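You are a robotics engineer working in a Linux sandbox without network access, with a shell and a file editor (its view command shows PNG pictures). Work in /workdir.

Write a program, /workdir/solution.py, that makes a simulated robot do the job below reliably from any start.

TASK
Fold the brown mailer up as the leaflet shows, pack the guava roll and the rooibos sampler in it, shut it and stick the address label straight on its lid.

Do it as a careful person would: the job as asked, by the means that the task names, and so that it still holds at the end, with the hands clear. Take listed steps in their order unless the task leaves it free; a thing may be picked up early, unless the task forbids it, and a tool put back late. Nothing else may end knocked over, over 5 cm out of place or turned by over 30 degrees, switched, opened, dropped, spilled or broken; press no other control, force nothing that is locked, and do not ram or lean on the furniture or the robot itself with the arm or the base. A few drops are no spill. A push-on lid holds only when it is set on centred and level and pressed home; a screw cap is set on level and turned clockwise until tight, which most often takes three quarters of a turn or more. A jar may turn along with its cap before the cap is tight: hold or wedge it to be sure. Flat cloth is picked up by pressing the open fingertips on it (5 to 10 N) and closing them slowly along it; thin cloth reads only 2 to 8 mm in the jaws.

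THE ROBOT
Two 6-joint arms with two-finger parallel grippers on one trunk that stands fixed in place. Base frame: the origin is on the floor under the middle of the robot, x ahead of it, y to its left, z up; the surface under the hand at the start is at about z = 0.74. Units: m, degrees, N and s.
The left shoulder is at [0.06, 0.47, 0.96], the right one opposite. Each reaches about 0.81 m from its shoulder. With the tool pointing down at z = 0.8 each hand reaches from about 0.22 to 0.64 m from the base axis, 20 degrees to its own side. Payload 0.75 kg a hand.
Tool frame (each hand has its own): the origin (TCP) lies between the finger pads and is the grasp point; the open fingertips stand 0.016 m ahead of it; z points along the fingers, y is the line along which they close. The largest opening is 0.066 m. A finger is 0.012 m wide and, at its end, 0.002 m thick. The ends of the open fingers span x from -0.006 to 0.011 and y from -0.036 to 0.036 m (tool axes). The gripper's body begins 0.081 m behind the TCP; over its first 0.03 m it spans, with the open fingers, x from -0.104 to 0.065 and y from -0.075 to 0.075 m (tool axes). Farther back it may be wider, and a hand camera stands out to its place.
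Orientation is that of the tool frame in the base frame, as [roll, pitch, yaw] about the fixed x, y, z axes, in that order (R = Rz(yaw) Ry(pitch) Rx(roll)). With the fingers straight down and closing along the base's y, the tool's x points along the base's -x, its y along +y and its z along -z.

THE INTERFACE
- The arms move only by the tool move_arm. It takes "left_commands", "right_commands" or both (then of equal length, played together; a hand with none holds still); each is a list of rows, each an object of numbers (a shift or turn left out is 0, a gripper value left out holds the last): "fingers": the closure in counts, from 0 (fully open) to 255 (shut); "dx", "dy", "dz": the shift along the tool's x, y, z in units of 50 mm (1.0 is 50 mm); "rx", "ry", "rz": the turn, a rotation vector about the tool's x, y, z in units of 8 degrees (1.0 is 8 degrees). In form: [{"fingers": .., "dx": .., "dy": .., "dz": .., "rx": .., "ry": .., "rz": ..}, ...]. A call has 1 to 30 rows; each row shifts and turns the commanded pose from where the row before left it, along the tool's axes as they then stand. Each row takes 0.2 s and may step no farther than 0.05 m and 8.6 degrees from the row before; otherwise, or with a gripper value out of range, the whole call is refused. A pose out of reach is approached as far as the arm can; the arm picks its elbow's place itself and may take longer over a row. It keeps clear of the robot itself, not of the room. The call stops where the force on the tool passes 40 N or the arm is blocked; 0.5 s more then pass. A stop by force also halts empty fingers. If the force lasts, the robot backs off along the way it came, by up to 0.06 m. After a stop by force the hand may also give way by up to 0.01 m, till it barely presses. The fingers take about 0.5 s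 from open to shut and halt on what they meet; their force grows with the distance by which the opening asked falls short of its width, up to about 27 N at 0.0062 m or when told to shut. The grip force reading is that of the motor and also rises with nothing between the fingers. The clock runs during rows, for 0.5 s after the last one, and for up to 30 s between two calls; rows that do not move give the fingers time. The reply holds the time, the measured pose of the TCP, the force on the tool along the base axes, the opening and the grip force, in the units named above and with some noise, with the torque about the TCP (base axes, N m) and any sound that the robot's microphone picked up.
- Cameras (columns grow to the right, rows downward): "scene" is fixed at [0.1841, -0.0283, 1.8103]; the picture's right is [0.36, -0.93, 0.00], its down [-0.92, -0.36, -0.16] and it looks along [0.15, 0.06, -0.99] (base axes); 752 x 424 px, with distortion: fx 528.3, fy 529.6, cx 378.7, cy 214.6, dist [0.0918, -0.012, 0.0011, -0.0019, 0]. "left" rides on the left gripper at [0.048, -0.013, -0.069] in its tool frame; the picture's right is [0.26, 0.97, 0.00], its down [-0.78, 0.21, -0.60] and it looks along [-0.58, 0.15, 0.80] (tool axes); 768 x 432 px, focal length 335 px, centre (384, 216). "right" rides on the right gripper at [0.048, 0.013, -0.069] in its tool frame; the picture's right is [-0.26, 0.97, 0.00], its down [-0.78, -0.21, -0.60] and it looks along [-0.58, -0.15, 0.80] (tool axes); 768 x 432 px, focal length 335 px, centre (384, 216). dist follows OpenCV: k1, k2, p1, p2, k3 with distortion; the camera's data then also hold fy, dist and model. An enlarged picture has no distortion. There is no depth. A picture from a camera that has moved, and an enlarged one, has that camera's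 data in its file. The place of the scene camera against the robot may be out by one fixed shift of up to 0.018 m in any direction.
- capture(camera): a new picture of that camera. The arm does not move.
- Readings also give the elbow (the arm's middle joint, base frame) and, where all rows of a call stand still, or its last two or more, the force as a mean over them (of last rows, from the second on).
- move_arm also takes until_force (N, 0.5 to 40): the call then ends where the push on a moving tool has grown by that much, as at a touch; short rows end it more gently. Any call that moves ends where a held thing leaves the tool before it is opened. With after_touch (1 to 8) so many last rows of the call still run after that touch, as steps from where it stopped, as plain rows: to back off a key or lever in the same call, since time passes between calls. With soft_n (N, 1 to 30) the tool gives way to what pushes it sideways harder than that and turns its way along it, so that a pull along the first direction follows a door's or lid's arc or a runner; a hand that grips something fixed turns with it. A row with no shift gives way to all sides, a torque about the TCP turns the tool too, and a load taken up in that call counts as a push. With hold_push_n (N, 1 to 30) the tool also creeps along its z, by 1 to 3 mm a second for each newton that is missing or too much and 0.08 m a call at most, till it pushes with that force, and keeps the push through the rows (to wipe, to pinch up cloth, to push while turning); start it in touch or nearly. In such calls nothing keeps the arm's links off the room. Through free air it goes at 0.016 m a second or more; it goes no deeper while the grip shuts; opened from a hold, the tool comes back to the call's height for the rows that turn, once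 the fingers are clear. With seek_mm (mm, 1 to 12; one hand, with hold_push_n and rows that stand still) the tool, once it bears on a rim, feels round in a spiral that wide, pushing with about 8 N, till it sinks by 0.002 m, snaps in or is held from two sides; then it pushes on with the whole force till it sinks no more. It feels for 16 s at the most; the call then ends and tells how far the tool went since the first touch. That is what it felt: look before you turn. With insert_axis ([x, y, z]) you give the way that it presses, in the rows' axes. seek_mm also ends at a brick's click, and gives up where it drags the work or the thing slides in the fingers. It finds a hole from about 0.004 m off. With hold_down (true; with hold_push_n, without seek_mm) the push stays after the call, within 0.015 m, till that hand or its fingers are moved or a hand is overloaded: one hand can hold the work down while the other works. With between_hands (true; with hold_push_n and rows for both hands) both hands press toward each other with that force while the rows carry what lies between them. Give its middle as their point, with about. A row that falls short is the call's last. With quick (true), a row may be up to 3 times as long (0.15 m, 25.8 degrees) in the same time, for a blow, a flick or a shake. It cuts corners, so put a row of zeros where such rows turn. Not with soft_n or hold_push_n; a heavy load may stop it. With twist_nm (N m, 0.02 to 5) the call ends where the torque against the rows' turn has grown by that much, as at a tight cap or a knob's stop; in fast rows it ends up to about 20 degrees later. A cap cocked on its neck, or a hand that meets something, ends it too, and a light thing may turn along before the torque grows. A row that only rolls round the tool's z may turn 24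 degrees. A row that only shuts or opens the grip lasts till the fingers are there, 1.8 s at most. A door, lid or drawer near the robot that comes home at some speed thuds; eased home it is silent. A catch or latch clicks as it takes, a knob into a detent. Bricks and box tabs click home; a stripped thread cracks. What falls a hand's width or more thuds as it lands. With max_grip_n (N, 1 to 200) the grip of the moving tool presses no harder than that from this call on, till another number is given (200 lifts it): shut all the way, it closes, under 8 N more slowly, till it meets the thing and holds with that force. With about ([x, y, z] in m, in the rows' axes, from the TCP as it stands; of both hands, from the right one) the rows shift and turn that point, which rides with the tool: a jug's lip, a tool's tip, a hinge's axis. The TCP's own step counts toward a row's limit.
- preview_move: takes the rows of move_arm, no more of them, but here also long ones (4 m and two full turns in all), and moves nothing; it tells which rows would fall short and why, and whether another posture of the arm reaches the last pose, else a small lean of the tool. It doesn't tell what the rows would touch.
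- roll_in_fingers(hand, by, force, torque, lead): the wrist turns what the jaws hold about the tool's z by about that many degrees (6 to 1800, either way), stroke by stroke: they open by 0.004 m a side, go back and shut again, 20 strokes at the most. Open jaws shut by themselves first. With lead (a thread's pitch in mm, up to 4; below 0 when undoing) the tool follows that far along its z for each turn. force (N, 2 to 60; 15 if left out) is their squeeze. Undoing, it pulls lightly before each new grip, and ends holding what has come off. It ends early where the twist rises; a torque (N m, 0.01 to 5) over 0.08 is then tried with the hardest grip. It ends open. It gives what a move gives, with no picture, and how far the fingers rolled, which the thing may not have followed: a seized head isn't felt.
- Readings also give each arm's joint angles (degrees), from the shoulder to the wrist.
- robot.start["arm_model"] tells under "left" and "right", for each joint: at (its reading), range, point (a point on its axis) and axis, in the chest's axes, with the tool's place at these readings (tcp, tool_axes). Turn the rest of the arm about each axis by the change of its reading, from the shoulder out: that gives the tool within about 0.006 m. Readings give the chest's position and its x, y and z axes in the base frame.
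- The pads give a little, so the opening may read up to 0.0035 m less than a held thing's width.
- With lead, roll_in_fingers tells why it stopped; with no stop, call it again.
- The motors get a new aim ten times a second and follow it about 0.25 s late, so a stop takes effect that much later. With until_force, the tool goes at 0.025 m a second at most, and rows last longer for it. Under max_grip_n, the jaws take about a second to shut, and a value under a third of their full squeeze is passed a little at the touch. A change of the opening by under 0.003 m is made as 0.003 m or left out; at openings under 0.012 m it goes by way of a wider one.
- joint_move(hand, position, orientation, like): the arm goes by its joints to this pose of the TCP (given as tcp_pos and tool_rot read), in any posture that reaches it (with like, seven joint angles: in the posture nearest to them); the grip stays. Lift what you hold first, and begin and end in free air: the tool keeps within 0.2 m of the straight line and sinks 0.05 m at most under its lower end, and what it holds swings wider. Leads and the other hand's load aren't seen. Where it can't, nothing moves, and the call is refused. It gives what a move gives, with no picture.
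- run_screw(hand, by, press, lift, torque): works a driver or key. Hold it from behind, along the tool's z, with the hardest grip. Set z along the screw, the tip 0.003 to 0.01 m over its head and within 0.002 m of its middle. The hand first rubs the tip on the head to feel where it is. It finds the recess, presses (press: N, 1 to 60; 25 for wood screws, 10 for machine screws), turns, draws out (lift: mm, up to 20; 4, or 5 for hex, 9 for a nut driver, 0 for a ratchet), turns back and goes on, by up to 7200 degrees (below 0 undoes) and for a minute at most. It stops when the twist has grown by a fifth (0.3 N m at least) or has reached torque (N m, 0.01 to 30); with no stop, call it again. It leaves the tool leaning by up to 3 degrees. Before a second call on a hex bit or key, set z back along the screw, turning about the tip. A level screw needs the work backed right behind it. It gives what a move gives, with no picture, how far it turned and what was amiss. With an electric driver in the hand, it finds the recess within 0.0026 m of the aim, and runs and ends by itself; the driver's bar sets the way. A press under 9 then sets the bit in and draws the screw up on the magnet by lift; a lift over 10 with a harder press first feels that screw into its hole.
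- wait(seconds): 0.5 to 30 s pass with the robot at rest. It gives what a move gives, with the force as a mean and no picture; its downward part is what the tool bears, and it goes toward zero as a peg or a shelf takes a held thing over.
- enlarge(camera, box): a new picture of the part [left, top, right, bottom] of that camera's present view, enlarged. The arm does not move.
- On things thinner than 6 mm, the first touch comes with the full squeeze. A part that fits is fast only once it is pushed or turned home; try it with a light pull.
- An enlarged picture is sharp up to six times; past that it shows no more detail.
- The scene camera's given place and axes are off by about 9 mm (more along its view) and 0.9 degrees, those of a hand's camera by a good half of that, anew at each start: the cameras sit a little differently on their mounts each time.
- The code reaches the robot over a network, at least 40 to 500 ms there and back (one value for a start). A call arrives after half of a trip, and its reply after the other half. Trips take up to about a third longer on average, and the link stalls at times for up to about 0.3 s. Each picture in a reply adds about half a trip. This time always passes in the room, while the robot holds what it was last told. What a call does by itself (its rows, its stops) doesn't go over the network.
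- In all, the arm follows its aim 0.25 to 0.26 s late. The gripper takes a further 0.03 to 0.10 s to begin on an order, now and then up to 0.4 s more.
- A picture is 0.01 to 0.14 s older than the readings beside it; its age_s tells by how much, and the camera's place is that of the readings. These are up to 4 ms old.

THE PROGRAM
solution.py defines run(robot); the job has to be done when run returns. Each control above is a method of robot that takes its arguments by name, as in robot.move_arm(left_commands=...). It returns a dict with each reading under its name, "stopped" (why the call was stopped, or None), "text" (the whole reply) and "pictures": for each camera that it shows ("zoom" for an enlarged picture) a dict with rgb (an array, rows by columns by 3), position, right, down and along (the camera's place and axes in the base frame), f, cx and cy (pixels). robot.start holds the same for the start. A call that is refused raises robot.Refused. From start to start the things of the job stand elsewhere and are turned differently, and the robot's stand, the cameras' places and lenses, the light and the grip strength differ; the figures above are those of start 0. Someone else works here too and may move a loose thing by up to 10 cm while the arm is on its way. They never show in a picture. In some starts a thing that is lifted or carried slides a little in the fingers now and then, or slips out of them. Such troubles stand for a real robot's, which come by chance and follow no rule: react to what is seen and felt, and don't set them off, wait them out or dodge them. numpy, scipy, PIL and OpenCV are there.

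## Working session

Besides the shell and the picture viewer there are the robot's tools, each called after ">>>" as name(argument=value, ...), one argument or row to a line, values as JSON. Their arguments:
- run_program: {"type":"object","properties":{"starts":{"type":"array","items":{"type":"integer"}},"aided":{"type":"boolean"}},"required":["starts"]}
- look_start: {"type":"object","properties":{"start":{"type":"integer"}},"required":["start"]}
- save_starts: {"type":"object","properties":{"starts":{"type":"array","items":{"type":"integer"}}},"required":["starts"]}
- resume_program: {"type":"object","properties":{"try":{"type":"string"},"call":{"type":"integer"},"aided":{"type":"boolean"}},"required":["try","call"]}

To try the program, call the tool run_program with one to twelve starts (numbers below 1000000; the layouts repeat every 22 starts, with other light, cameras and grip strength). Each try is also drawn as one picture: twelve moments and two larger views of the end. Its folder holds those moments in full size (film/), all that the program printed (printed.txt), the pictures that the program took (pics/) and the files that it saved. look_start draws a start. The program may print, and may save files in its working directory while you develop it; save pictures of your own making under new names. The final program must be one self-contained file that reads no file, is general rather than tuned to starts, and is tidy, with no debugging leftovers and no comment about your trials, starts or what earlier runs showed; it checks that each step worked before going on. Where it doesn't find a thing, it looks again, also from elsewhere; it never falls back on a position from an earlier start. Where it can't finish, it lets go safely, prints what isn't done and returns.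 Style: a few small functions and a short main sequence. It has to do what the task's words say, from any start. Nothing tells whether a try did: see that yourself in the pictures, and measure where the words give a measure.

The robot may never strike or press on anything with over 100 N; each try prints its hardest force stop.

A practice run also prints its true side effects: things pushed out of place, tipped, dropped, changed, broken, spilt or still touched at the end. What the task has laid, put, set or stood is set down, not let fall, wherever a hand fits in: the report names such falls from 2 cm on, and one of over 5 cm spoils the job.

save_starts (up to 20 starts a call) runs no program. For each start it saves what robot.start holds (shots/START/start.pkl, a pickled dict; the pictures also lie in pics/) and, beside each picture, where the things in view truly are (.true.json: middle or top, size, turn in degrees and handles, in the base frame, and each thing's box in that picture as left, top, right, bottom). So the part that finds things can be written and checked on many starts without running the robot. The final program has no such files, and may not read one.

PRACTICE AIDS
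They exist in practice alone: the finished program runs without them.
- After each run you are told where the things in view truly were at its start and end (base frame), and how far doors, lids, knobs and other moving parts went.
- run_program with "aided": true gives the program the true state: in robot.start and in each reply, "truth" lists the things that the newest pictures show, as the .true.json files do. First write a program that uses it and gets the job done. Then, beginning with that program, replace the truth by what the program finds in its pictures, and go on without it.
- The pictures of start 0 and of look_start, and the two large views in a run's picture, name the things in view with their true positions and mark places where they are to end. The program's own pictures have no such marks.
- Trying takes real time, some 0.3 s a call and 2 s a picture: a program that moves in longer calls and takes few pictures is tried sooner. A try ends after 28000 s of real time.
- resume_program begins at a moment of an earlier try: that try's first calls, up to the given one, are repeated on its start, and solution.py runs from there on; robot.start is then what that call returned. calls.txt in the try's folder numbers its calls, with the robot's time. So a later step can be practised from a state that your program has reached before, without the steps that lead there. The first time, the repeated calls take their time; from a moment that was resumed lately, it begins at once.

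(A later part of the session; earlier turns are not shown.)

>>> run_program(
  starts=[264,265,269,270,272,275,276,277,278,281,282,283],
  aided=true,
)

```text
start 264: the program ran to its end; ended at 1139 s after 889 calls; force stops 0; side effects: none; picture: runs/082_start264/film.png
truly, at the start (base frame, m): brown mailer middle [0.295, 0.048, 0.741], turned -63.0 degrees; guava roll middle [0.387, 0.362, 0.748], turned -71.0 degrees; brown mailer inside top [0.299, 0.05, 0.743], turned -63.0 degrees; rooibos sampler middle [0.238, 0.34, 0.749], turned -42.0 degrees; address label middle [0.528, -0.259, 0.815], turned -108.0 degrees; brown mailer left lid wing middle [0.401, 0.218, 0.741], turned to 0.0 degrees (shut 90.0, open 0.0); brown mailer left back ear middle [0.319, 0.189, 0.741], turned to 0.0 degrees (shut 90.0, open 0.0); brown mailer right front ear middle [0.272, -0.092, 0.741], turned to -0.0 degrees (shut 90.0, open 0.0); brown mailer left inner wall middle [0.21, 0.216, 0.741], turned to 0.0 degrees (shut 90.0, open 0.0); brown mailer right outer wall middle [0.351, -0.061, 0.741], turned to -0.0 degrees (shut 90.0, open 0.0); brown mailer left wall top middle [0.225, 0.187, 0.741], turned to 0.0 degrees (shut 90.0, open 0.0); brown mailer front wall middle [0.219, 0.01, 0.741], turned to 0.0 degrees (shut 90.0, open 0.0); brown mailer right wall top middle [0.366, -0.091, 0.741], turned to 0.0 degrees (shut 90.0, open 0.0); brown mailer left outer wall middle [0.24, 0.158, 0.741], turned to -0.0 degrees (shut 90.0, open 0.0); brown mailer lid middle [0.448, 0.125, 0.741], turned to -0.0 degrees (shut 90.0, open 0.0); brown mailer tuck flap middle [0.52, 0.162, 0.741], turned to -0.0 degrees (shut 90.0, open 0.0)
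truly, at the end (base frame, m): brown mailer middle [0.414, 0.042, 0.741], turned -90.0 degrees; address label middle [0.414, 0.046, 0.801], turned -90.0 degrees; brown mailer left wall top middle [0.414, 0.133, 0.801], turned to 85.5 degrees (shut 90.0, open 0.0); brown mailer right wall top middle [0.414, -0.048, 0.801], turned to 87.2 degrees (shut 90.0, open 0.0); brown mailer left outer wall middle [0.414, 0.136, 0.771], turned to 89.5 degrees (shut 90.0, open 0.0); brown mailer left front ear middle [0.382, 0.132, 0.77], turned to 89.5 degrees (shut 90.0, open 0.0); brown mailer left inner wall middle [0.414, 0.129, 0.772], turned to 93.8 degrees (shut 90.0, open 0.0); brown mailer left lid wing middle [0.414, 0.119, 0.778], turned to 103.2 degrees (shut 90.0, open 0.0); brown mailer right outer wall middle [0.414, -0.051, 0.771], turned to 89.5 degrees (shut 90.0, open 0.0); brown mailer right front ear middle [0.383, -0.048, 0.77], turned to 89.5 degrees (shut 90.0, open 0.0); brown mailer right inner wall middle [0.414, -0.044, 0.772], turned to 92.1 degrees (shut 90.0, open 0.0); brown mailer right lid wing middle [0.415, -0.035, 0.778], turned to 103.2 degrees (shut 90.0, open 0.0); label feeder middle [0.568, -0.272, 0.777], turned -108.0 degrees; brown mailer lid middle [0.415, 0.042, 0.799], turned to 90.2 degrees (shut 90.0, open 0.0); brown mailer tuck flap middle [0.361, 0.042, 0.772], turned to 89.4 degrees (shut 90.0, open 0.0); brown mailer front wall middle [0.358, 0.042, 0.771], turned to 89.4 degrees (shut 90.0, open 0.0)
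truly, parts that move: brown mailer left lid wing turns from 90 (shut) to 0 (open) degrees: 0 at the start, -4.7 to 172 on the way, 103.2 at the end; brown mailer left back ear turns from 90 (shut) to 0 (open) degrees: 0 at the start, -10.5 to 154.3 on the way, 89.5 at the end; brown mailer right front ear turns from 90 (shut) to 0 (open) degrees: -0 at the start, -6.1 to 162.4 on the way, 89.5 at the end; brown mailer left inner wall turns from 90 (shut) to 0 (open) degrees: 0 at the start, 0 to 103.6 on the way, 93.8 at the end; brown mailer right outer wall turns from 90 (shut) to 0 (open) degrees: -0 at the start, -0 to 90.5 on the way, 89.5 at the end; brown mailer left wall top turns from 90 (shut) to 0 (open) degrees: 0 at the start, 0 to 92.1 on the way, 85.5 at the end; brown mailer front wall turns from 90 (shut) to 0 (open) degrees: 0 at the start, 0 to 138.9 on the way, 89.4 at the end; brown mailer right wall top turns from 90 (shut) to 0 (open) degrees: 0 at the start, -0.2 to 99.2 on the way, 87.2 at the end
DONE

start 265: the program ran to its end; ended at 1272 s after 899 calls; force stops 0; side effects: none; picture: runs/082_start265/film.png
truly, at the start (base frame, m): brown mailer middle [0.311, -0.003, 0.741], turned -95.0 degrees; guava roll middle [0.492, 0.204, 0.748], turned -67.0 degrees; brown mailer inside top [0.315, -0.003, 0.743], turned -95.0 degrees; rooibos sampler middle [0.326, 0.305, 0.749], turned -117.0 degrees; address label middle [0.241, -0.46, 0.815], turned -96.0 degrees; brown mailer left outer wall middle [0.321, 0.119, 0.741], turned to -0.0 degrees (shut 90.0, open 0.0); brown mailer left wall top middle [0.323, 0.152, 0.741], turned to 0.0 degrees (shut 90.0, open 0.0); brown mailer left inner wall middle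 [0.326, 0.184, 0.741], turned to 0.0 degrees (shut 90.0, open 0.0); brown mailer right wall top middle [0.298, -0.159, 0.741], turned to 0.0 degrees (shut 90.0, open 0.0); brown mailer right outer wall middle [0.301, -0.126, 0.741], turned to -0.0 degrees (shut 90.0, open 0.0); brown mailer left back ear middle [0.404, 0.105, 0.741], turned to 0.0 degrees (shut 90.0, open 0.0); brown mailer right inner wall middle [0.296, -0.191, 0.741], turned to 0.0 degrees (shut 90.0, open 0.0); brown mailer left front ear middle [0.235, 0.118, 0.741], turned to -0.0 degrees (shut 90.0, open 0.0); brown mailer right back ear middle [0.386, -0.124, 0.741], turned to 0.0 degrees (shut 90.0, open 0.0); brown mailer right front ear middle [0.217, -0.111, 0.741], turned to -0.0 degrees (shut 90.0, open 0.0); brown mailer back wall middle [0.397, -0.01, 0.741], turned to -0.0 degrees (shut 90.0, open 0.0)
truly, at the end (base frame, m): brown mailer middle [0.399, 0.017, 0.741], turned -91.0 degrees; address label middle [0.399, 0.015, 0.8], turned -90.0 degrees; brown mailer left wall top middle [0.4, 0.108, 0.801], turned to 87.3 degrees (shut 90.0, open 0.0); brown mailer right wall top middle [0.398, -0.073, 0.801], turned to 89.5 degrees (shut 90.0, open 0.0); brown mailer left outer wall middle [0.4, 0.111, 0.771], turned to 89.5 degrees (shut 90.0, open 0.0); brown mailer right outer wall middle [0.398, -0.076, 0.771], turned to 89.5 degrees (shut 90.0, open 0.0); brown mailer left front ear middle [0.368, 0.108, 0.77], turned to 89.5 degrees (shut 90.0, open 0.0); brown mailer right front ear middle [0.366, -0.072, 0.77], turned to 89.5 degrees (shut 90.0, open 0.0); white plug middle [0.388, 0.418, 0.746], turned 168.0 degrees; brown mailer left inner wall middle [0.4, 0.104, 0.772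], turned to 92.0 degrees (shut 90.0, open 0.0); brown mailer right inner wall middle [0.398, -0.069, 0.772], turned to 89.8 degrees (shut 90.0, open 0.0); brown mailer left lid wing middle [0.401, 0.094, 0.777], turned to 103.2 degrees (shut 90.0, open 0.0); brown mailer right lid wing middle [0.399, -0.06, 0.777], turned to 103.2 degrees (shut 90.0, open 0.0); blue plug middle [0.325, 0.46, 0.746], turned 168.0 degrees; label feeder middle [0.322, -0.468, 0.777], turned -111.0 degrees; brown mailer lid middle [0.4, 0.017, 0.798], turned to 91.5 degrees (shut 90.0, open 0.0)
truly, parts that move: brown mailer left outer wall turns from 90 (shut) to 0 (open) degrees: -0 at the start, -0 to 90.6 on the way, 89.5 at the end; brown mailer left wall top turns from 90 (shut) to 0 (open) degrees: 0 at the start, 0 to 91.6 on the way, 87.3 at the end; brown mailer left inner wall turns from 90 (shut) to 0 (open) degrees: 0 at the start, 0 to 104.1 on the way, 92 at the end; brown mailer right wall top turns from 90 (shut) to 0 (open) degrees: 0 at the start, -0.2 to 99.2 on the way, 89.5 at the end; brown mailer right outer wall turns from 90 (shut) to 0 (open) degrees: -0 at the start, -0 to 90.5 on the way, 89.5 at the end; brown mailer left back ear turns from 90 (shut) to 0 (open) degrees: 0 at the start, -10 to 154.2 on the way, 89.5 at the end; brown mailer right inner wall turns from 90 (shut) to 0 (open) degrees: 0 at the start, 0 to 108.3 on the way, 89.8 at the end; brown mailer left front ear turns from 90 (shut) to 0 (open) degrees: -0 at the start, -10.5 to 152.3 on the way, 89.5 at the end
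61 Trying to find the other things and make room: the guava roll has been moved
DONE

start 269: the program ran to its end; ended at 1097 s after 996 calls; force stops 0; side effects: none; picture: runs/082_start269/film.png
truly, at the start (base frame, m): brown mailer middle [0.284, -0.131, 0.741], turned -119.0 degrees; guava roll middle [0.528, 0.207, 0.748], turned 27.0 degrees; brown mailer inside top [0.287, -0.133, 0.743], turned -119.0 degrees; rooibos sampler middle [0.323, 0.231, 0.749], turned -140.0 degrees; address label middle [0.296, -0.539, 0.815], turned -101.0 degrees; brown mailer right lid wing middle [0.385, -0.304, 0.741], turned to 0.0 degrees (shut 90.0, open 0.0); label feeder middle [0.338, -0.547, 0.777], turned -101.0 degrees; brown mailer tuck flap middle [0.504, -0.252, 0.741], turned to -0.0 degrees (shut 90.0, open 0.0); brown mailer right back ear middle [0.303, -0.273, 0.741], turned to 0.0 degrees (shut 90.0, open 0.0); brown mailer lid middle [0.434, -0.213, 0.741], turned to -0.0 degrees (shut 90.0, open 0.0); brown mailer left inner wall middle [0.374, 0.034, 0.741], turned to 0.0 degrees (shut 90.0, open 0.0); brown mailer left wall top middle [0.359, 0.005, 0.741], turned to 0.0 degrees (shut 90.0, open 0.0); brown mailer left outer wall middle [0.343, -0.023, 0.741], turned to -0.0 degrees (shut 90.0, open 0.0); brown mailer left front ear middle [0.265, 0.01, 0.741], turned to -0.0 degrees (shut 90.0, open 0.0); mailer leaflet middle [0.682, -0.452, 0.873], turned -102.0 degrees; brown mailer back wall middle [0.36, -0.173, 0.741], turned to -0.0 degrees (shut 90.0, open 0.0)
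truly, at the end (base frame, m): brown mailer middle [0.355, -0.048, 0.741], turned -66.0 degrees; address label middle [0.353, -0.044, 0.8], turned -66.0 degrees; brown mailer left wall top middle [0.319, 0.035, 0.801], turned to 86.6 degrees (shut 90.0, open 0.0); brown mailer right wall top middle [0.392, -0.13, 0.801], turned to 81.4 degrees (shut 90.0, open 0.0); brown mailer right front ear middle [0.363, -0.143, 0.77], turned to 89.5 degrees (shut 90.0, open 0.0); brown mailer left outer wall middle [0.317, 0.038, 0.771], turned to 89.5 degrees (shut 90.0, open 0.0); white plug middle [0.381, 0.356, 0.746], turned 170.0 degrees; brown mailer right outer wall middle [0.394, -0.133, 0.771], turned to 89.6 degrees (shut 90.0, open 0.0); brown mailer left inner wall middle [0.32, 0.031, 0.772], turned to 92.7 degrees (shut 90.0, open 0.0); brown mailer right inner wall middle [0.391, -0.127, 0.773], turned to 97.9 degrees (shut 90.0, open 0.0); brown mailer left lid wing middle [0.324, 0.023, 0.777], turned to 101.7 degrees (shut 90.0, open 0.0); brown mailer right lid wing middle [0.387, -0.118, 0.777], turned to 102.7 degrees (shut 90.0, open 0.0); brown mailer left front ear middle [0.29, 0.021, 0.77], turned to 89.5 degrees (shut 90.0, open 0.0); blue plug middle [0.317, 0.396, 0.746], turned 170.0 degrees; brown mailer front wall middle [0.304, -0.071, 0.771], turned to 89.3 degrees (shut 90.0, open 0.0); brown mailer tuck flap middle [0.306, -0.07, 0.77], turned to 88.3 degrees (shut 90.0, open 0.0)
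truly, parts that move: brown mailer right lid wing turns from 90 (shut) to 0 (open) degrees: 0 at the start, -1.4 to 172 on the way, 102.7 at the end; brown mailer tuck flap turns from 90 (shut) to 0 (open) degrees: -0 at the start, -0 to 139.5 on the way, 88.3 at the end; brown mailer right back ear turns from 90 (shut) to 0 (open) degrees: 0 at the start, -10.6 to 155.1 on the way, 89.5 at the end; brown mailer lid turns from 90 (shut) to 0 (open) degrees: -0 at the start, -1.3 to 91.4 on the way, 91.3 at the end; brown mailer left inner wall turns from 90 (shut) to 0 (open) degrees: 0 at the start, 0 to 103.4 on the way, 92.7 at the end; brown mailer left wall top turns from 90 (shut) to 0 (open) degrees: 0 at the start, 0 to 91.7 on the way, 86.6 at the end; brown mailer left outer wall turns from 90 (shut) to 0 (open) degrees: -0 at the start, -0 to 90.5 on the way, 89.5 at the end; brown mailer left front ear turns from 90 (shut) to 0 (open) degrees: -0 at the start, -11.6 to 152.3 on the way, 89.5 at the end
745 Trying to fold the flap and the wings: the fingers do not have the wing folded against the lid
798 Trying to fold the flap and the wings: the fingers do not have the wing folded against the lid
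DONE

start 270: the program ran to its end; ended at 1107 s after 897 calls; force stops 0; side effects: none; picture: runs/082_start270/film.png
truly, at the start (base frame, m): brown mailer middle [0.332, 0.1, 0.741], turned -110.0 degrees; guava roll middle [0.318, 0.341, 0.748], turned -151.0 degrees; brown mailer inside top [0.336, 0.098, 0.743], turned -110.0 degrees; rooibos sampler middle [0.519, 0.345, 0.749], turned 66.0 degrees; address label middle [0.262, -0.351, 0.815], turned -118.0 degrees; brown mailer left inner wall middle [0.398, 0.276, 0.741], turned to 0.0 degrees (shut 90.0, open 0.0); brown mailer left wall top middle [0.387, 0.246, 0.741], turned to 0.0 degrees (shut 90.0, open 0.0); brown mailer left outer wall middle [0.375, 0.215, 0.741], turned to -0.0 degrees (shut 90.0, open 0.0); brown mailer left front ear middle [0.293, 0.237, 0.741], turned to -0.0 degrees (shut 90.0, open 0.0); brown mailer left back ear middle [0.452, 0.178, 0.741], turned to 0.0 degrees (shut 90.0, open 0.0); brown mailer right wall top middle [0.278, -0.046, 0.741], turned to 0.0 degrees (shut 90.0, open 0.0); brown mailer right outer wall middle [0.289, -0.015, 0.741], turned to -0.0 degrees (shut 90.0, open 0.0); brown mailer right inner wall middle [0.266, -0.076, 0.741], turned to 0.0 degrees (shut 90.0, open 0.0); white plug middle [0.306, 0.497, 0.746], turned -179.0 degrees; brown mailer front wall middle [0.252, 0.13, 0.741], turned to 0.0 degrees (shut 90.0, open 0.0); brown mailer right back ear middle [0.371, -0.037, 0.741], turned to 0.0 degrees (shut 90.0, open 0.0)
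truly, at the end (base frame, m): brown mailer middle [0.4, 0.013, 0.741], turned -90.0 degrees; address label middle [0.4, 0.013, 0.801], turned -91.0 degrees; brown mailer left wall top middle [0.4, 0.103, 0.801], turned to 86.8 degrees (shut 90.0, open 0.0); brown mailer right wall top middle [0.401, -0.077, 0.801], turned to 89.4 degrees (shut 90.0, open 0.0); label feeder middle [0.3, -0.37, 0.777], turned -118.0 degrees; brown mailer left outer wall middle [0.4, 0.107, 0.771], turned to 89.5 degrees (shut 90.0, open 0.0); brown mailer left front ear middle [0.368, 0.103, 0.77], turned to 89.5 degrees (shut 90.0, open 0.0); brown mailer right outer wall middle [0.401, -0.08, 0.771], turned to 89.5 degrees (shut 90.0, open 0.0); brown mailer left inner wall middle [0.4, 0.1, 0.772], turned to 92.5 degrees (shut 90.0, open 0.0); brown mailer left lid wing middle [0.4, 0.09, 0.778], turned to 103.1 degrees (shut 90.0, open 0.0); brown mailer right inner wall middle [0.401, -0.073, 0.772], turned to 89.9 degrees (shut 90.0, open 0.0); brown mailer right lid wing middle [0.401, -0.064, 0.778], turned to 103.1 degrees (shut 90.0, open 0.0); brown mailer lid middle [0.401, 0.013, 0.799], turned to 90.4 degrees (shut 90.0, open 0.0); brown mailer tuck flap middle [0.346, 0.013, 0.772], turned to 89.2 degrees (shut 90.0, open 0.0); white plug middle [0.306, 0.497, 0.746], turned -179.0 degrees; brown mailer front wall middle [0.343, 0.013, 0.771], turned to 89.4 degrees (shut 90.0, open 0.0)
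truly, parts that move: brown mailer left inner wall turns from 90 (shut) to 0 (open) degrees: 0 at the start, -1.6 to 107.5 on the way, 92.5 at the end; brown mailer left wall top turns from 90 (shut) to 0 (open) degrees: 0 at the start, 0 to 91 on the way, 86.8 at the end; brown mailer left outer wall turns from 90 (shut) to 0 (open) degrees: -0 at the start, -1.3 to 90.6 on the way, 89.5 at the end; brown mailer left front ear turns from 90 (shut) to 0 (open) degrees: -0 at the start, -9.1 to 152.5 on the way, 89.5 at the end; brown mailer left back ear turns from 90 (shut) to 0 (open) degrees: 0 at the start, -7.7 to 154.4 on the way, 89.5 at the end; brown mailer right wall top turns from 90 (shut) to 0 (open) degrees: 0 at the start, -0.2 to 99.2 on the way, 89.4 at the end; brown mailer right outer wall turns from 90 (shut) to 0 (open) degrees: -0 at the start, -0 to 90.5 on the way, 89.5 at the end; brown mailer right inner wall turns from 90 (shut) to 0 (open) degrees: 0 at the start, 0 to 111.1 on the way, 89.9 at the end
DONE

start 272: the program ran to its end; ended at 392 s after 227 calls; force stops 0; side effects: none; picture: runs/082_start272/film.png
truly, at the start (base frame, m): brown mailer middle [0.337, -0.062, 0.741], turned -100.0 degrees; guava roll middle [0.424, 0.258, 0.748], turned -74.0 degrees; brown mailer inside top [0.341, -0.063, 0.743], turned -100.0 degrees; rooibos sampler middle [0.285, 0.239, 0.749], turned 54.0 degrees; address label middle [0.316, -0.405, 0.815], turned -103.0 degrees; brown mailer left inner wall middle [0.369, 0.123, 0.741], turned to 0.0 degrees (shut 90.0, open 0.0); brown mailer left wall top middle [0.363, 0.092, 0.741], turned to 0.0 degrees (shut 90.0, open 0.0); brown mailer left outer wall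 middle [0.358, 0.059, 0.741], turned to -0.0 degrees (shut 90.0, open 0.0); brown mailer left back ear middle [0.44, 0.037, 0.741], turned to 0.0 degrees (shut 90.0, open 0.0); brown mailer left front ear middle [0.273, 0.065, 0.741], turned to -0.0 degrees (shut 90.0, open 0.0); brown mailer right outer wall middle [0.316, -0.183, 0.741], turned to -0.0 degrees (shut 90.0, open 0.0); brown mailer left lid wing middle [0.523, 0.011, 0.741], turned to 0.0 degrees (shut 90.0, open 0.0); brown mailer right wall top middle [0.31, -0.216, 0.741], turned to 0.0 degrees (shut 90.0, open 0.0); brown mailer right inner wall middle [0.305, -0.247, 0.741], turned to 0.0 degrees (shut 90.0, open 0.0); brown mailer right back ear middle [0.401, -0.19, 0.741], turned to 0.0 degrees (shut 90.0, open 0.0); brown mailer right front ear middle [0.234, -0.161, 0.741], turned to -0.0 degrees (shut 90.0, open 0.0)
truly, at the end (base frame, m): brown mailer middle [0.337, -0.062, 0.741], turned -100.0 degrees; guava roll middle [0.424, 0.258, 0.748], turned -74.0 degrees; brown mailer inside top [0.341, -0.063, 0.743], turned -100.0 degrees; rooibos sampler middle [0.285, 0.239, 0.749], turned 54.0 degrees; address label middle [0.316, -0.405, 0.815], turned -103.0 degrees; label feeder middle [0.357, -0.415, 0.777], turned -103.0 degrees; brown mailer left inner wall middle [0.369, 0.123, 0.741], turned to 0.0 degrees (shut 90.0, open 0.0); brown mailer right inner wall middle [0.305, -0.247, 0.741], turned to 0.0 degrees (shut 90.0, open 0.0); brown mailer left wall top middle [0.363, 0.092, 0.741], turned to 0.0 degrees (shut 90.0, open 0.0); brown mailer right wall top middle [0.31, -0.216, 0.741], turned to 0.0 degrees (shut 90.0, open 0.0); brown mailer left front ear middle [0.273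, 0.065, 0.741], turned to -0.0 degrees (shut 90.0, open 0.0); brown mailer left outer wall middle [0.358, 0.059, 0.741], turned to -0.0 degrees (shut 90.0, open 0.0); brown mailer right outer wall middle [0.316, -0.183, 0.741], turned to -0.0 degrees (shut 90.0, open 0.0); brown mailer right back ear middle [0.401, -0.19, 0.741], turned to 0.0 degrees (shut 90.0, open 0.0); brown mailer left back ear middle [0.44, 0.037, 0.741], turned to 0.0 degrees (shut 90.0, open 0.0); brown mailer right front ear middle [0.234, -0.161, 0.741], turned to -0.0 degrees (shut 90.0, open 0.0)
truly, parts that move: brown mailer left inner wall turns from 90 (shut) to 0 (open) degrees: 0 at the start, 0 to 0 on the way, 0 at the end; brown mailer left wall top turns from 90 (shut) to 0 (open) degrees: 0 at the start, 0 to 0 on the way, 0 at the end; brown mailer left outer wall turns from 90 (shut) to 0 (open) degrees: -0 at the start, -0 to -0 on the way, -0 at the end; brown mailer left back ear turns from 90 (shut) to 0 (open) degrees: 0 at the start, 0 to 0 on the way, 0 at the end; brown mailer left front ear turns from 90 (shut) to 0 (open) degrees: -0 at the start, -0 to -0 on the way, -0 at the end; brown mailer right outer wall turns from 90 (shut) to 0 (open) degrees: -0 at the start, -0 to -0 on the way, -0 at the end; brown mailer left lid wing turns from 90 (shut) to 0 (open) degrees: 0 at the start, 0 to 0 on the way, 0 at the end; brown mailer right wall top turns from 90 (shut) to 0 (open) degrees: 0 at the start, 0 to 0 on the way, 0 at the end
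41 Trying to find the mailer: the cameras do not agree on the mailer
97 Trying to find the mailer: the cameras do not agree on the mailer
154 Trying to find the mailer: the cameras do not agree on the mailer
211 Trying to find the mailer: the cameras do not agree on the mailer
FAILED 0 find the mailer

start 275: the program ran to its end; ended at 1176 s after 962 calls; force stops 0; side effects: none; picture: runs/082_start275/film.png
truly, at the start (base frame, m): brown mailer middle [0.374, -0.088, 0.741], turned -135.0 degrees; guava roll middle [0.558, 0.133, 0.748], turned -28.0 degrees; brown mailer inside top [0.377, -0.091, 0.743], turned -135.0 degrees; rooibos sampler middle [0.495, 0.256, 0.749], turned -71.0 degrees; address label middle [0.325, -0.38, 0.815], turned -110.0 degrees; brown mailer left front ear middle [0.396, 0.053, 0.741], turned to -0.0 degrees (shut 90.0, open 0.0); brown mailer front wall middle [0.314, -0.027, 0.741], turned to 0.0 degrees (shut 90.0, open 0.0); brown mailer left outer wall middle [0.461, -0.001, 0.741], turned to -0.0 degrees (shut 90.0, open 0.0); brown mailer right outer wall middle [0.287, -0.174, 0.741], turned to -0.0 degrees (shut 90.0, open 0.0); brown mailer left wall top middle [0.485, 0.022, 0.741], turned to 0.0 degrees (shut 90.0, open 0.0); brown mailer right wall top middle [0.263, -0.198, 0.741], turned to 0.0 degrees (shut 90.0, open 0.0); brown mailer right back ear middle [0.352, -0.229, 0.741], turned to 0.0 degrees (shut 90.0, open 0.0); brown mailer left inner wall middle [0.508, 0.045, 0.741], turned to 0.0 degrees (shut 90.0, open 0.0); brown mailer right inner wall middle [0.24, -0.22, 0.741], turned to 0.0 degrees (shut 90.0, open 0.0); brown mailer right front ear middle [0.233, -0.109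, 0.741], turned to -0.0 degrees (shut 90.0, open 0.0); brown mailer back wall middle [0.435, -0.149, 0.741], turned to -0.0 degrees (shut 90.0, open 0.0)
truly, at the end (base frame, m): address label middle [0.41, 0.004, 0.801], turned -90.0 degrees; brown mailer left wall top middle [0.412, 0.095, 0.801], turned to 86.0 degrees (shut 90.0, open 0.0); label feeder middle [0.365, -0.395, 0.777], turned -110.0 degrees; brown mailer right wall top middle [0.412, -0.086, 0.801], turned to 90.2 degrees (shut 90.0, open 0.0); brown mailer left outer wall middle [0.412, 0.098, 0.771], turned to 89.5 degrees (shut 90.0, open 0.0); brown mailer right outer wall middle [0.412, -0.089, 0.771], turned to 89.5 degrees (shut 90.0, open 0.0); brown mailer left front ear middle [0.38, 0.094, 0.77], turned to 89.5 degrees (shut 90.0, open 0.0); brown mailer left inner wall middle [0.412, 0.091, 0.772], turned to 93.3 degrees (shut 90.0, open 0.0); brown mailer right front ear middle [0.38, -0.086, 0.77], turned to 89.5 degrees (shut 90.0, open 0.0); brown mailer right inner wall middle [0.412, -0.082, 0.771], turned to 89.1 degrees (shut 90.0, open 0.0); brown mailer left lid wing middle [0.412, 0.081, 0.778], turned to 103.2 degrees (shut 90.0, open 0.0); brown mailer right lid wing middle [0.412, -0.073, 0.778], turned to 103.2 degrees (shut 90.0, open 0.0); brown mailer lid middle [0.412, 0.004, 0.799], turned to 90.4 degrees (shut 90.0, open 0.0); white plug middle [0.433, 0.48, 0.746], turned 169.0 degrees; brown mailer tuck flap middle [0.358, 0.004, 0.772], turned to 89.2 degrees (shut 90.0, open 0.0); brown mailer front wall middle [0.355, 0.004, 0.771], turned to 89.4 degrees (shut 90.0, open 0.0)
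truly, parts that move: brown mailer left front ear turns from 90 (shut) to 0 (open) degrees: -0 at the start, -9.8 to 152.8 on the way, 89.5 at the end; brown mailer front wall turns from 90 (shut) to 0 (open) degrees: 0 at the start, 0 to 141.1 on the way, 89.4 at the end; brown mailer left outer wall turns from 90 (shut) to 0 (open) degrees: -0 at the start, -0.3 to 90.5 on the way, 89.5 at the end; brown mailer right outer wall turns from 90 (shut) to 0 (open) degrees: -0 at the start, -0 to 90.4 on the way, 89.5 at the end; brown mailer left wall top turns from 90 (shut) to 0 (open) degrees: 0 at the start, 0 to 90.4 on the way, 86 at the end; brown mailer right wall top turns from 90 (shut) to 0 (open) degrees: 0 at the start, -0.2 to 99.4 on the way, 90.2 at the end; brown mailer right back ear turns from 90 (shut) to 0 (open) degrees: 0 at the start, -10 to 155.2 on the way, 89.5 at the end; brown mailer left inner wall turns from 90 (shut) to 0 (open) degrees: 0 at the start, 0 to 110.2 on the way, 93.3 at the end
DONE

start 276: the program ran to its end; ended at 1367 s after 1223 calls; force stops 1, the hardest at 40 N; side effects: parcel label is still touched; picture: runs/082_start276/film.png
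truly, at the start (base frame, m): brown mailer middle [0.319, -0.14, 0.741], turned -121.0 degrees; guava roll middle [0.534, 0.146, 0.748], turned -96.0 degrees; brown mailer inside top [0.323, -0.142, 0.743], turned -121.0 degrees; rooibos sampler middle [0.353, 0.221, 0.749], turned -41.0 degrees; address label middle [0.295, -0.447, 0.815], turned -99.0 degrees; brown mailer left front ear middle [0.305, 0.002, 0.741], turned to -0.0 degrees (shut 90.0, open 0.0); brown mailer left inner wall middle [0.415, 0.022, 0.741], turned to 0.0 degrees (shut 90.0, open 0.0); brown mailer left wall top middle [0.398, -0.006, 0.741], turned to 0.0 degrees (shut 90.0, open 0.0); brown mailer left outer wall middle [0.382, -0.034, 0.741], turned to -0.0 degrees (shut 90.0, open 0.0); brown mailer left back ear middle [0.45, -0.084, 0.741], turned to 0.0 degrees (shut 90.0, open 0.0); brown mailer right back ear middle [0.334, -0.282, 0.741], turned to 0.0 degrees (shut 90.0, open 0.0); brown mailer front wall middle [0.245, -0.097, 0.741], turned to 0.0 degrees (shut 90.0, open 0.0); brown mailer back wall middle [0.393, -0.184, 0.741], turned to -0.0 degrees (shut 90.0, open 0.0); brown mailer right outer wall middle [0.257, -0.246, 0.741], turned to -0.0 degrees (shut 90.0, open 0.0); brown mailer right lid wing middle [0.414, -0.317, 0.741], turned to 0.0 degrees (shut 90.0, open 0.0); brown mailer right wall top middle [0.24, -0.275, 0.741], turned to 0.0 degrees (shut 90.0, open 0.0)
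truly, at the end (base frame, m): address label middle [0.265, -0.243, 0.885], turned -101.0 degrees; brown mailer right wall top middle [0.316, -0.08, 0.8], turned to 91.7 degrees (shut 90.0, open 0.0); brown mailer left wall top middle [0.321, 0.1, 0.801], turned to 86.2 degrees (shut 90.0, open 0.0); brown mailer right outer wall middle [0.316, -0.083, 0.771], turned to 89.5 degrees (shut 90.0, open 0.0); brown mailer left outer wall middle [0.321, 0.104, 0.771], turned to 89.5 degrees (shut 90.0, open 0.0); brown mailer right inner wall middle [0.316, -0.076, 0.771], turned to 87.6 degrees (shut 90.0, open 0.0); brown mailer left inner wall middle [0.321, 0.096, 0.772], turned to 93.1 degrees (shut 90.0, open 0.0); brown mailer right lid wing middle [0.317, -0.067, 0.777], turned to 103.1 degrees (shut 90.0, open 0.0); brown mailer left lid wing middle [0.321, 0.087, 0.777], turned to 103.1 degrees (shut 90.0, open 0.0); white plug middle [0.383, 0.426, 0.746], turned 169.0 degrees; label feeder middle [0.336, -0.454, 0.777], turned -99.0 degrees; blue plug middle [0.32, 0.467, 0.746], turned 169.0 degrees; brown mailer lid middle [0.319, 0.01, 0.798], turned to 90.9 degrees (shut 90.0, open 0.0); brown mailer tuck flap middle [0.265, 0.011, 0.77], turned to 88.7 degrees (shut 90.0, open 0.0); brown mailer front wall middle [0.262, 0.012, 0.771], turned to 89.1 degrees (shut 90.0, open 0.0); brown mailer back wall middle [0.374, 0.009, 0.771], turned to 91.3 degrees (shut 90.0, open 0.0)
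truly, parts that move: brown mailer left front ear turns from 90 (shut) to 0 (open) degrees: -0 at the start, -12.7 to 153.5 on the way, 89.5 at the end; brown mailer left inner wall turns from 90 (shut) to 0 (open) degrees: 0 at the start, 0 to 110.7 on the way, 93.1 at the end; brown mailer left wall top turns from 90 (shut) to 0 (open) degrees: 0 at the start, 0 to 93.6 on the way, 86.2 at the end; brown mailer left outer wall turns from 90 (shut) to 0 (open) degrees: -0 at the start, -0 to 90.6 on the way, 89.5 at the end; brown mailer left back ear turns from 90 (shut) to 0 (open) degrees: 0 at the start, -9 to 154 on the way, 89.5 at the end; brown mailer right back ear turns from 90 (shut) to 0 (open) degrees: 0 at the start, -9 to 157.2 on the way, 89.5 at the end; brown mailer front wall turns from 90 (shut) to 0 (open) degrees: 0 at the start, 0 to 142.4 on the way, 89.1 at the end; brown mailer back wall turns from 90 (shut) to 0 (open) degrees: -0 at the start, -0 to 92.4 on the way, 91.3 at the end
141 Trying to lay the mailer square: stopped in row 7 (right hand): the force on the tool passed its limit at 40 N (the readings are from after the stop); the commanded pose is now the measured one
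807 Trying to fold the flap and the wings: the fingers do not have the wing folded against the lid
852 Trying to fold the flap and the wings: the fingers do not have the wing folded against the lid
949 Trying to shut the lid: the lid does not stay shut
1102 Trying to stick the label on: the label is not on the lid
1137 Trying to stick the label on: the address label is not to be seen
1172 Trying to stick the label on: the address label is not to be seen
1207 Trying to stick the label on: the address label is not to be seen
FAILED 14 stick the label on

start 277: the program ran to its end; ended at 1157 s after 968 calls; force stops 0; side effects: none; picture: runs/082_start277/film.png
truly, at the start (base frame, m): brown mailer middle [0.292, 0.007, 0.741], turned -102.0 degrees; guava roll middle [0.456, 0.234, 0.748], turned -87.0 degrees; brown mailer inside top [0.295, 0.006, 0.743], turned -102.0 degrees; rooibos sampler middle [0.33, 0.359, 0.749], turned -82.0 degrees; address label middle [0.249, -0.408, 0.815], turned -100.0 degrees; brown mailer right lid wing middle [0.438, -0.13, 0.741], turned to 0.0 degrees (shut 90.0, open 0.0); brown mailer right back ear middle [0.351, -0.123, 0.741], turned to 0.0 degrees (shut 90.0, open 0.0); brown mailer lid middle [0.458, -0.028, 0.741], turned to -0.0 degrees (shut 90.0, open 0.0); brown mailer back wall middle [0.376, -0.011, 0.741], turned to -0.0 degrees (shut 90.0, open 0.0); brown mailer right outer wall middle [0.267, -0.114, 0.741], turned to -0.0 degrees (shut 90.0, open 0.0); brown mailer right wall top middle [0.26, -0.146, 0.741], turned to 0.0 degrees (shut 90.0, open 0.0); brown mailer right inner wall middle [0.253, -0.177, 0.741], turned to 0.0 degrees (shut 90.0, open 0.0); brown mailer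 tuck flap middle [0.537, -0.044, 0.741], turned to -0.0 degrees (shut 90.0, open 0.0); brown mailer right front ear middle [0.185, -0.089, 0.741], turned to -0.0 degrees (shut 90.0, open 0.0); brown mailer left lid wing middle [0.48, 0.073, 0.741], turned to 0.0 degrees (shut 90.0, open 0.0); brown mailer left back ear middle [0.398, 0.102, 0.741], turned to 0.0 degrees (shut 90.0, open 0.0)
truly, at the end (base frame, m): brown mailer middle [0.404, 0.02, 0.741], turned -92.0 degrees; address label middle [0.403, 0.021, 0.8], turned -92.0 degrees; brown mailer left wall top middle [0.407, 0.111, 0.801], turned to 85.9 degrees (shut 90.0, open 0.0); brown mailer right wall top middle [0.401, -0.07, 0.801], turned to 89.7 degrees (shut 90.0, open 0.0); brown mailer left outer wall middle [0.407, 0.114, 0.771], turned to 89.5 degrees (shut 90.0, open 0.0); brown mailer left front ear middle [0.375, 0.112, 0.77], turned to 89.5 degrees (shut 90.0, open 0.0); brown mailer right outer wall middle [0.401, -0.073, 0.771], turned to 89.5 degrees (shut 90.0, open 0.0); brown mailer left inner wall middle [0.407, 0.107, 0.772], turned to 93.4 degrees (shut 90.0, open 0.0); brown mailer right front ear middle [0.369, -0.069, 0.77], turned to 89.5 degrees (shut 90.0, open 0.0); brown mailer right inner wall middle [0.401, -0.066, 0.772], turned to 89.6 degrees (shut 90.0, open 0.0); brown mailer left lid wing middle [0.407, 0.097, 0.777], turned to 103.2 degrees (shut 90.0, open 0.0); brown mailer right lid wing middle [0.402, -0.057, 0.777], turned to 103.2 degrees (shut 90.0, open 0.0); label feeder middle [0.312, -0.415, 0.777], turned -109.0 degrees; white plug middle [0.342, 0.452, 0.746], turned 175.0 degrees; brown mailer lid middle [0.405, 0.02, 0.798], turned to 91.5 degrees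 (shut 90.0, open 0.0); brown mailer front wall middle [0.347, 0.022, 0.771], turned to 89.5 degrees (shut 90.0, open 0.0)
truly, parts that move: brown mailer right lid wing turns from 90 (shut) to 0 (open) degrees: 0 at the start, -1.7 to 172 on the way, 103.2 at the end; brown mailer right back ear turns from 90 (shut) to 0 (open) degrees: 0 at the start, -9.8 to 156 on the way, 89.5 at the end; brown mailer lid turns from 90 (shut) to 0 (open) degrees: -0 at the start, -1.4 to 91.5 on the way, 91.5 at the end; brown mailer back wall turns from 90 (shut) to 0 (open) degrees: -0 at the start, -0 to 91.6 on the way, 90.9 at the end; brown mailer right outer wall turns from 90 (shut) to 0 (open) degrees: -0 at the start, -0 to 90.5 on the way, 89.5 at the end; brown mailer right wall top turns from 90 (shut) to 0 (open) degrees: 0 at the start, -0.2 to 99.3 on the way, 89.7 at the end; brown mailer right inner wall turns from 90 (shut) to 0 (open) degrees: 0 at the start, -1.7 to 108.1 on the way, 89.6 at the end; brown mailer tuck flap turns from 90 (shut) to 0 (open) degrees: -0 at the start, -0 to 140.2 on the way, 88.1 at the end
DONE

start 278: the program ran to its end; ended at 1108 s after 1023 calls; force stops 1, the hardest at 41 N; side effects: parcel label is still touched; picture: runs/082_start278/film.png
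truly, at the start (base frame, m): brown mailer middle [0.355, -0.089, 0.741], turned -128.0 degrees; guava roll middle [0.528, 0.188, 0.748], turned 79.0 degrees; brown mailer inside top [0.358, -0.092, 0.743], turned -128.0 degrees; rooibos sampler middle [0.403, 0.193, 0.749], turned -127.0 degrees; address label middle [0.418, -0.438, 0.815], turned -86.0 degrees; brown mailer left front ear middle [0.359, 0.054, 0.741], turned to -0.0 degrees (shut 90.0, open 0.0); brown mailer left outer wall middle [0.431, 0.008, 0.741], turned to -0.0 degrees (shut 90.0, open 0.0); brown mailer left wall top middle [0.451, 0.034, 0.741], turned to 0.0 degrees (shut 90.0, open 0.0); brown mailer left inner wall middle [0.471, 0.059, 0.741], turned to 0.0 degrees (shut 90.0, open 0.0); brown mailer front wall middle [0.288, -0.036, 0.741], turned to 0.0 degrees (shut 90.0, open 0.0); brown mailer right outer wall middle [0.279, -0.186, 0.741], turned to -0.0 degrees (shut 90.0, open 0.0); brown mailer right wall top middle [0.259, -0.212, 0.741], turned to 0.0 degrees (shut 90.0, open 0.0); brown mailer right back ear middle [0.351, -0.232, 0.741], turned to 0.0 degrees (shut 90.0, open 0.0); brown mailer right front ear middle [0.218, -0.127, 0.741], turned to -0.0 degrees (shut 90.0, open 0.0); brown mailer right inner wall middle [0.239, -0.237, 0.741], turned to 0.0 degrees (shut 90.0, open 0.0); brown mailer back wall middle [0.423, -0.142, 0.741], turned to -0.0 degrees (shut 90.0, open 0.0)
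truly, at the end (base frame, m): address label middle [0.376, -0.239, 0.909], turned -99.0 degrees; brown mailer left wall top middle [0.405, 0.107, 0.801], turned to 83.2 degrees (shut 90.0, open 0.0); brown mailer right wall top middle [0.402, -0.073, 0.801], turned to 90.1 degrees (shut 90.0, open 0.0); brown mailer left outer wall middle [0.405, 0.111, 0.771], turned to 89.6 degrees (shut 90.0, open 0.0); brown mailer right outer wall middle [0.402, -0.076, 0.771], turned to 89.5 degrees (shut 90.0, open 0.0); brown mailer left inner wall middle [0.405, 0.103, 0.772], turned to 96.1 degrees (shut 90.0, open 0.0); brown mailer right inner wall middle [0.402, -0.069, 0.772], turned to 89.2 degrees (shut 90.0, open 0.0); brown mailer left lid wing middle [0.405, 0.094, 0.777], turned to 103.2 degrees (shut 90.0, open 0.0); white plug middle [0.355, 0.423, 0.746], turned 174.0 degrees; label feeder middle [0.453, -0.432, 0.777], turned -83.0 degrees; blue plug middle [0.288, 0.459, 0.746], turned 174.0 degrees; brown mailer lid middle [0.404, 0.017, 0.798], turned to 91.1 degrees (shut 90.0, open 0.0); brown mailer front wall middle [0.346, 0.018, 0.771], turned to 89.1 degrees (shut 90.0, open 0.0); brown mailer tuck flap middle [0.349, 0.018, 0.77], turned to 88.6 degrees (shut 90.0, open 0.0); brown mailer back wall middle [0.459, 0.016, 0.771], turned to 91.3 degrees (shut 90.0, open 0.0); mailer leaflet middle [0.712, -0.359, 0.873], turned -94.0 degrees
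truly, parts that move: brown mailer left front ear turns from 90 (shut) to 0 (open) degrees: -0 at the start, -10.1 to 153.7 on the way, 89.5 at the end; brown mailer left outer wall turns from 90 (shut) to 0 (open) degrees: -0 at the start, -0 to 90.6 on the way, 89.6 at the end; brown mailer left wall top turns from 90 (shut) to 0 (open) degrees: 0 at the start, 0 to 91.5 on the way, 83.2 at the end; brown mailer left inner wall turns from 90 (shut) to 0 (open) degrees: 0 at the start, 0 to 110.7 on the way, 96.1 at the end; brown mailer front wall turns from 90 (shut) to 0 (open) degrees: 0 at the start, 0 to 141.2 on the way, 89.1 at the end; brown mailer right outer wall turns from 90 (shut) to 0 (open) degrees: -0 at the start, -0 to 90.5 on the way, 89.5 at the end; brown mailer right wall top turns from 90 (shut) to 0 (open) degrees: 0 at the start, -0.2 to 99.2 on the way, 90.1 at the end; brown mailer right back ear turns from 90 (shut) to 0 (open) degrees: 0 at the start, -10.7 to 156.2 on the way, 89.5 at the end
898 Trying to stick the label on: stopped in row 14 (right hand): the force on the tool passed its limit at 41 N (the readings are from after the stop); the commanded pose is now the measured one
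937 Trying to stick the label on: the address label is not to be seen
972 Trying to stick the label on: the address label is not to be seen
1007 Trying to stick the label on: the address label is not to be seen
FAILED 14 stick the label on

start 281: the program ran to its end; ended at 726 s after 542 calls; force stops 0; side effects: none; picture: runs/082_start281/film.png
truly, at the start (base frame, m): brown mailer middle [0.325, -0.055, 0.741], turned -121.0 degrees; guava roll middle [0.546, 0.155, 0.748], turned 113.0 degrees; brown mailer inside top [0.329, -0.057, 0.743], turned -121.0 degrees; rooibos sampler middle [0.43, 0.278, 0.749], turned -130.0 degrees; address label middle [0.299, -0.433, 0.815], turned -87.0 degrees; brown mailer right lid wing middle [0.42, -0.232, 0.741], turned to 0.0 degrees (shut 90.0, open 0.0); brown mailer right back ear middle [0.339, -0.197, 0.741], turned to 0.0 degrees (shut 90.0, open 0.0); brown mailer lid middle [0.472, -0.142, 0.741], turned to -0.0 degrees (shut 90.0, open 0.0); label feeder middle [0.341, -0.431, 0.777], turned -87.0 degrees; brown mailer tuck flap middle [0.541, -0.183, 0.741], turned to -0.0 degrees (shut 90.0, open 0.0); brown mailer back wall middle [0.399, -0.099, 0.741], turned to -0.0 degrees (shut 90.0, open 0.0); brown mailer right outer wall middle [0.262, -0.161, 0.741], turned to -0.0 degrees (shut 90.0, open 0.0); brown mailer right wall top middle [0.246, -0.189, 0.741], turned to 0.0 degrees (shut 90.0, open 0.0); brown mailer right inner wall middle [0.229, -0.217, 0.741], turned to 0.0 degrees (shut 90.0, open 0.0); brown mailer left front ear middle [0.311, 0.087, 0.741], turned to -0.0 degrees (shut 90.0, open 0.0); brown mailer left inner wall middle [0.421, 0.107, 0.741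], turned to 0.0 degrees (shut 90.0, open 0.0)
truly, at the end (base frame, m): brown mailer middle [0.383, -0.038, 0.741], turned -95.0 degrees; guava roll middle [0.563, 0.227, 0.748], turned 143.0 degrees; brown mailer inside top [0.387, -0.038, 0.743], turned -95.0 degrees; rooibos sampler middle [0.43, 0.278, 0.749], turned -130.0 degrees; address label middle [0.299, -0.433, 0.815], turned -87.0 degrees; brown mailer right inner wall middle [0.368, -0.225, 0.742], turned to 0.5 degrees (shut 90.0, open 0.0); brown mailer left inner wall middle [0.398, 0.15, 0.742], turned to 0.0 degrees (shut 90.0, open 0.0); label feeder middle [0.341, -0.431, 0.777], turned -87.0 degrees; brown mailer right lid wing middle [0.477, -0.149, 0.841], turned to 0.1 degrees (shut 90.0, open 0.0); brown mailer right wall top middle [0.371, -0.193, 0.742], turned to 0.5 degrees (shut 90.0, open 0.0); brown mailer left wall top middle [0.396, 0.118, 0.742], turned to 0.1 degrees (shut 90.0, open 0.0); brown mailer left lid wing middle [0.49, 0.057, 0.841], turned to 10.6 degrees (shut 90.0, open 0.0); brown mailer left front ear middle [0.31, 0.083, 0.753], turned to -0.0 degrees (shut 90.0, open 0.0); brown mailer right outer wall middle [0.373, -0.16, 0.742], turned to 0.1 degrees (shut 90.0, open 0.0); brown mailer left outer wall middle [0.393, 0.085, 0.742], turned to 0.3 degrees (shut 90.0, open 0.0); brown mailer right back ear middle [0.449, -0.158, 0.763], turned to 0.9 degrees (shut 90.0, open 0.0)
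truly, parts that move: brown mailer right lid wing turns from 90 (shut) to 0 (open) degrees: 0 at the start, 0 to 0.1 on the way, 0.1 at the end; brown mailer right back ear turns from 90 (shut) to 0 (open) degrees: 0 at the start, -5.2 to 1 on the way, 0.9 at the end; brown mailer lid turns from 90 (shut) to 0 (open) degrees: -0 at the start, -1.7 to 36.9 on the way, 34.8 at the end; brown mailer tuck flap turns from 90 (shut) to 0 (open) degrees: -0 at the start, -0 to 0.1 on the way, 0.1 at the end; brown mailer back wall turns from 90 (shut) to 0 (open) degrees: -0 at the start, -0 to 58.9 on the way, 48.1 at the end; brown mailer right outer wall turns from 90 (shut) to 0 (open) degrees: -0 at the start, -3.9 to 4 on the way, 0.1 at the end; brown mailer right wall top turns from 90 (shut) to 0 (open) degrees: 0 at the start, -0.2 to 1.6 on the way, 0.5 at the end; brown mailer right inner wall turns from 90 (shut) to 0 (open) degrees: 0 at the start, 0 to 2.3 on the way, 0.5 at the end
298 Trying to raise the back wall: the back wall does not stand
376 Trying to raise the back wall: the back wall does not stand
452 Trying to raise the back wall: the back wall does not stand
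526 Trying to raise the back wall: the back wall does not stand
FAILED 4 raise the back wall

start 282: the program ran to its end; ended at 1155 s after 1052 calls; force stops 0; side effects: none; picture: runs/082_start282/film.png
truly, at the start (base frame, m): brown mailer middle [0.287, -0.08, 0.741], turned -113.0 degrees; guava roll middle [0.526, 0.202, 0.748], turned -165.0 degrees; rooibos sampler middle [0.305, 0.228, 0.749], turned -83.0 degrees; address label middle [0.358, -0.407, 0.815], turned -74.0 degrees; brown mailer right back ear middle [0.32, -0.218, 0.741], turned to 0.0 degrees (shut 90.0, open 0.0); brown mailer right lid wing middle [0.404, -0.242, 0.741], turned to 0.0 degrees (shut 90.0, open 0.0); label feeder middle [0.399, -0.395, 0.777], turned -74.0 degrees; brown mailer back wall middle [0.366, -0.113, 0.741], turned to -0.0 degrees (shut 90.0, open 0.0); brown mailer lid middle [0.444, -0.146, 0.741], turned to -0.0 degrees (shut 90.0, open 0.0); brown mailer right outer wall middle [0.239, -0.193, 0.741], turned to -0.0 degrees (shut 90.0, open 0.0); brown mailer right wall top middle [0.226, -0.223, 0.741], turned to 0.0 degrees (shut 90.0, open 0.0); brown mailer right inner wall middle [0.214, -0.253, 0.741], turned to 0.0 degrees (shut 90.0, open 0.0); brown mailer tuck flap middle [0.518, -0.177, 0.741], turned to -0.0 degrees (shut 90.0, open 0.0); brown mailer left front ear middle [0.254, 0.059, 0.741], turned to -0.0 degrees (shut 90.0, open 0.0); brown mailer left outer wall middle [0.335, 0.034, 0.741], turned to -0.0 degrees (shut 90.0, open 0.0); brown mailer left wall top middle [0.347, 0.064, 0.741], turned to 0.0 degrees (shut 90.0, open 0.0)
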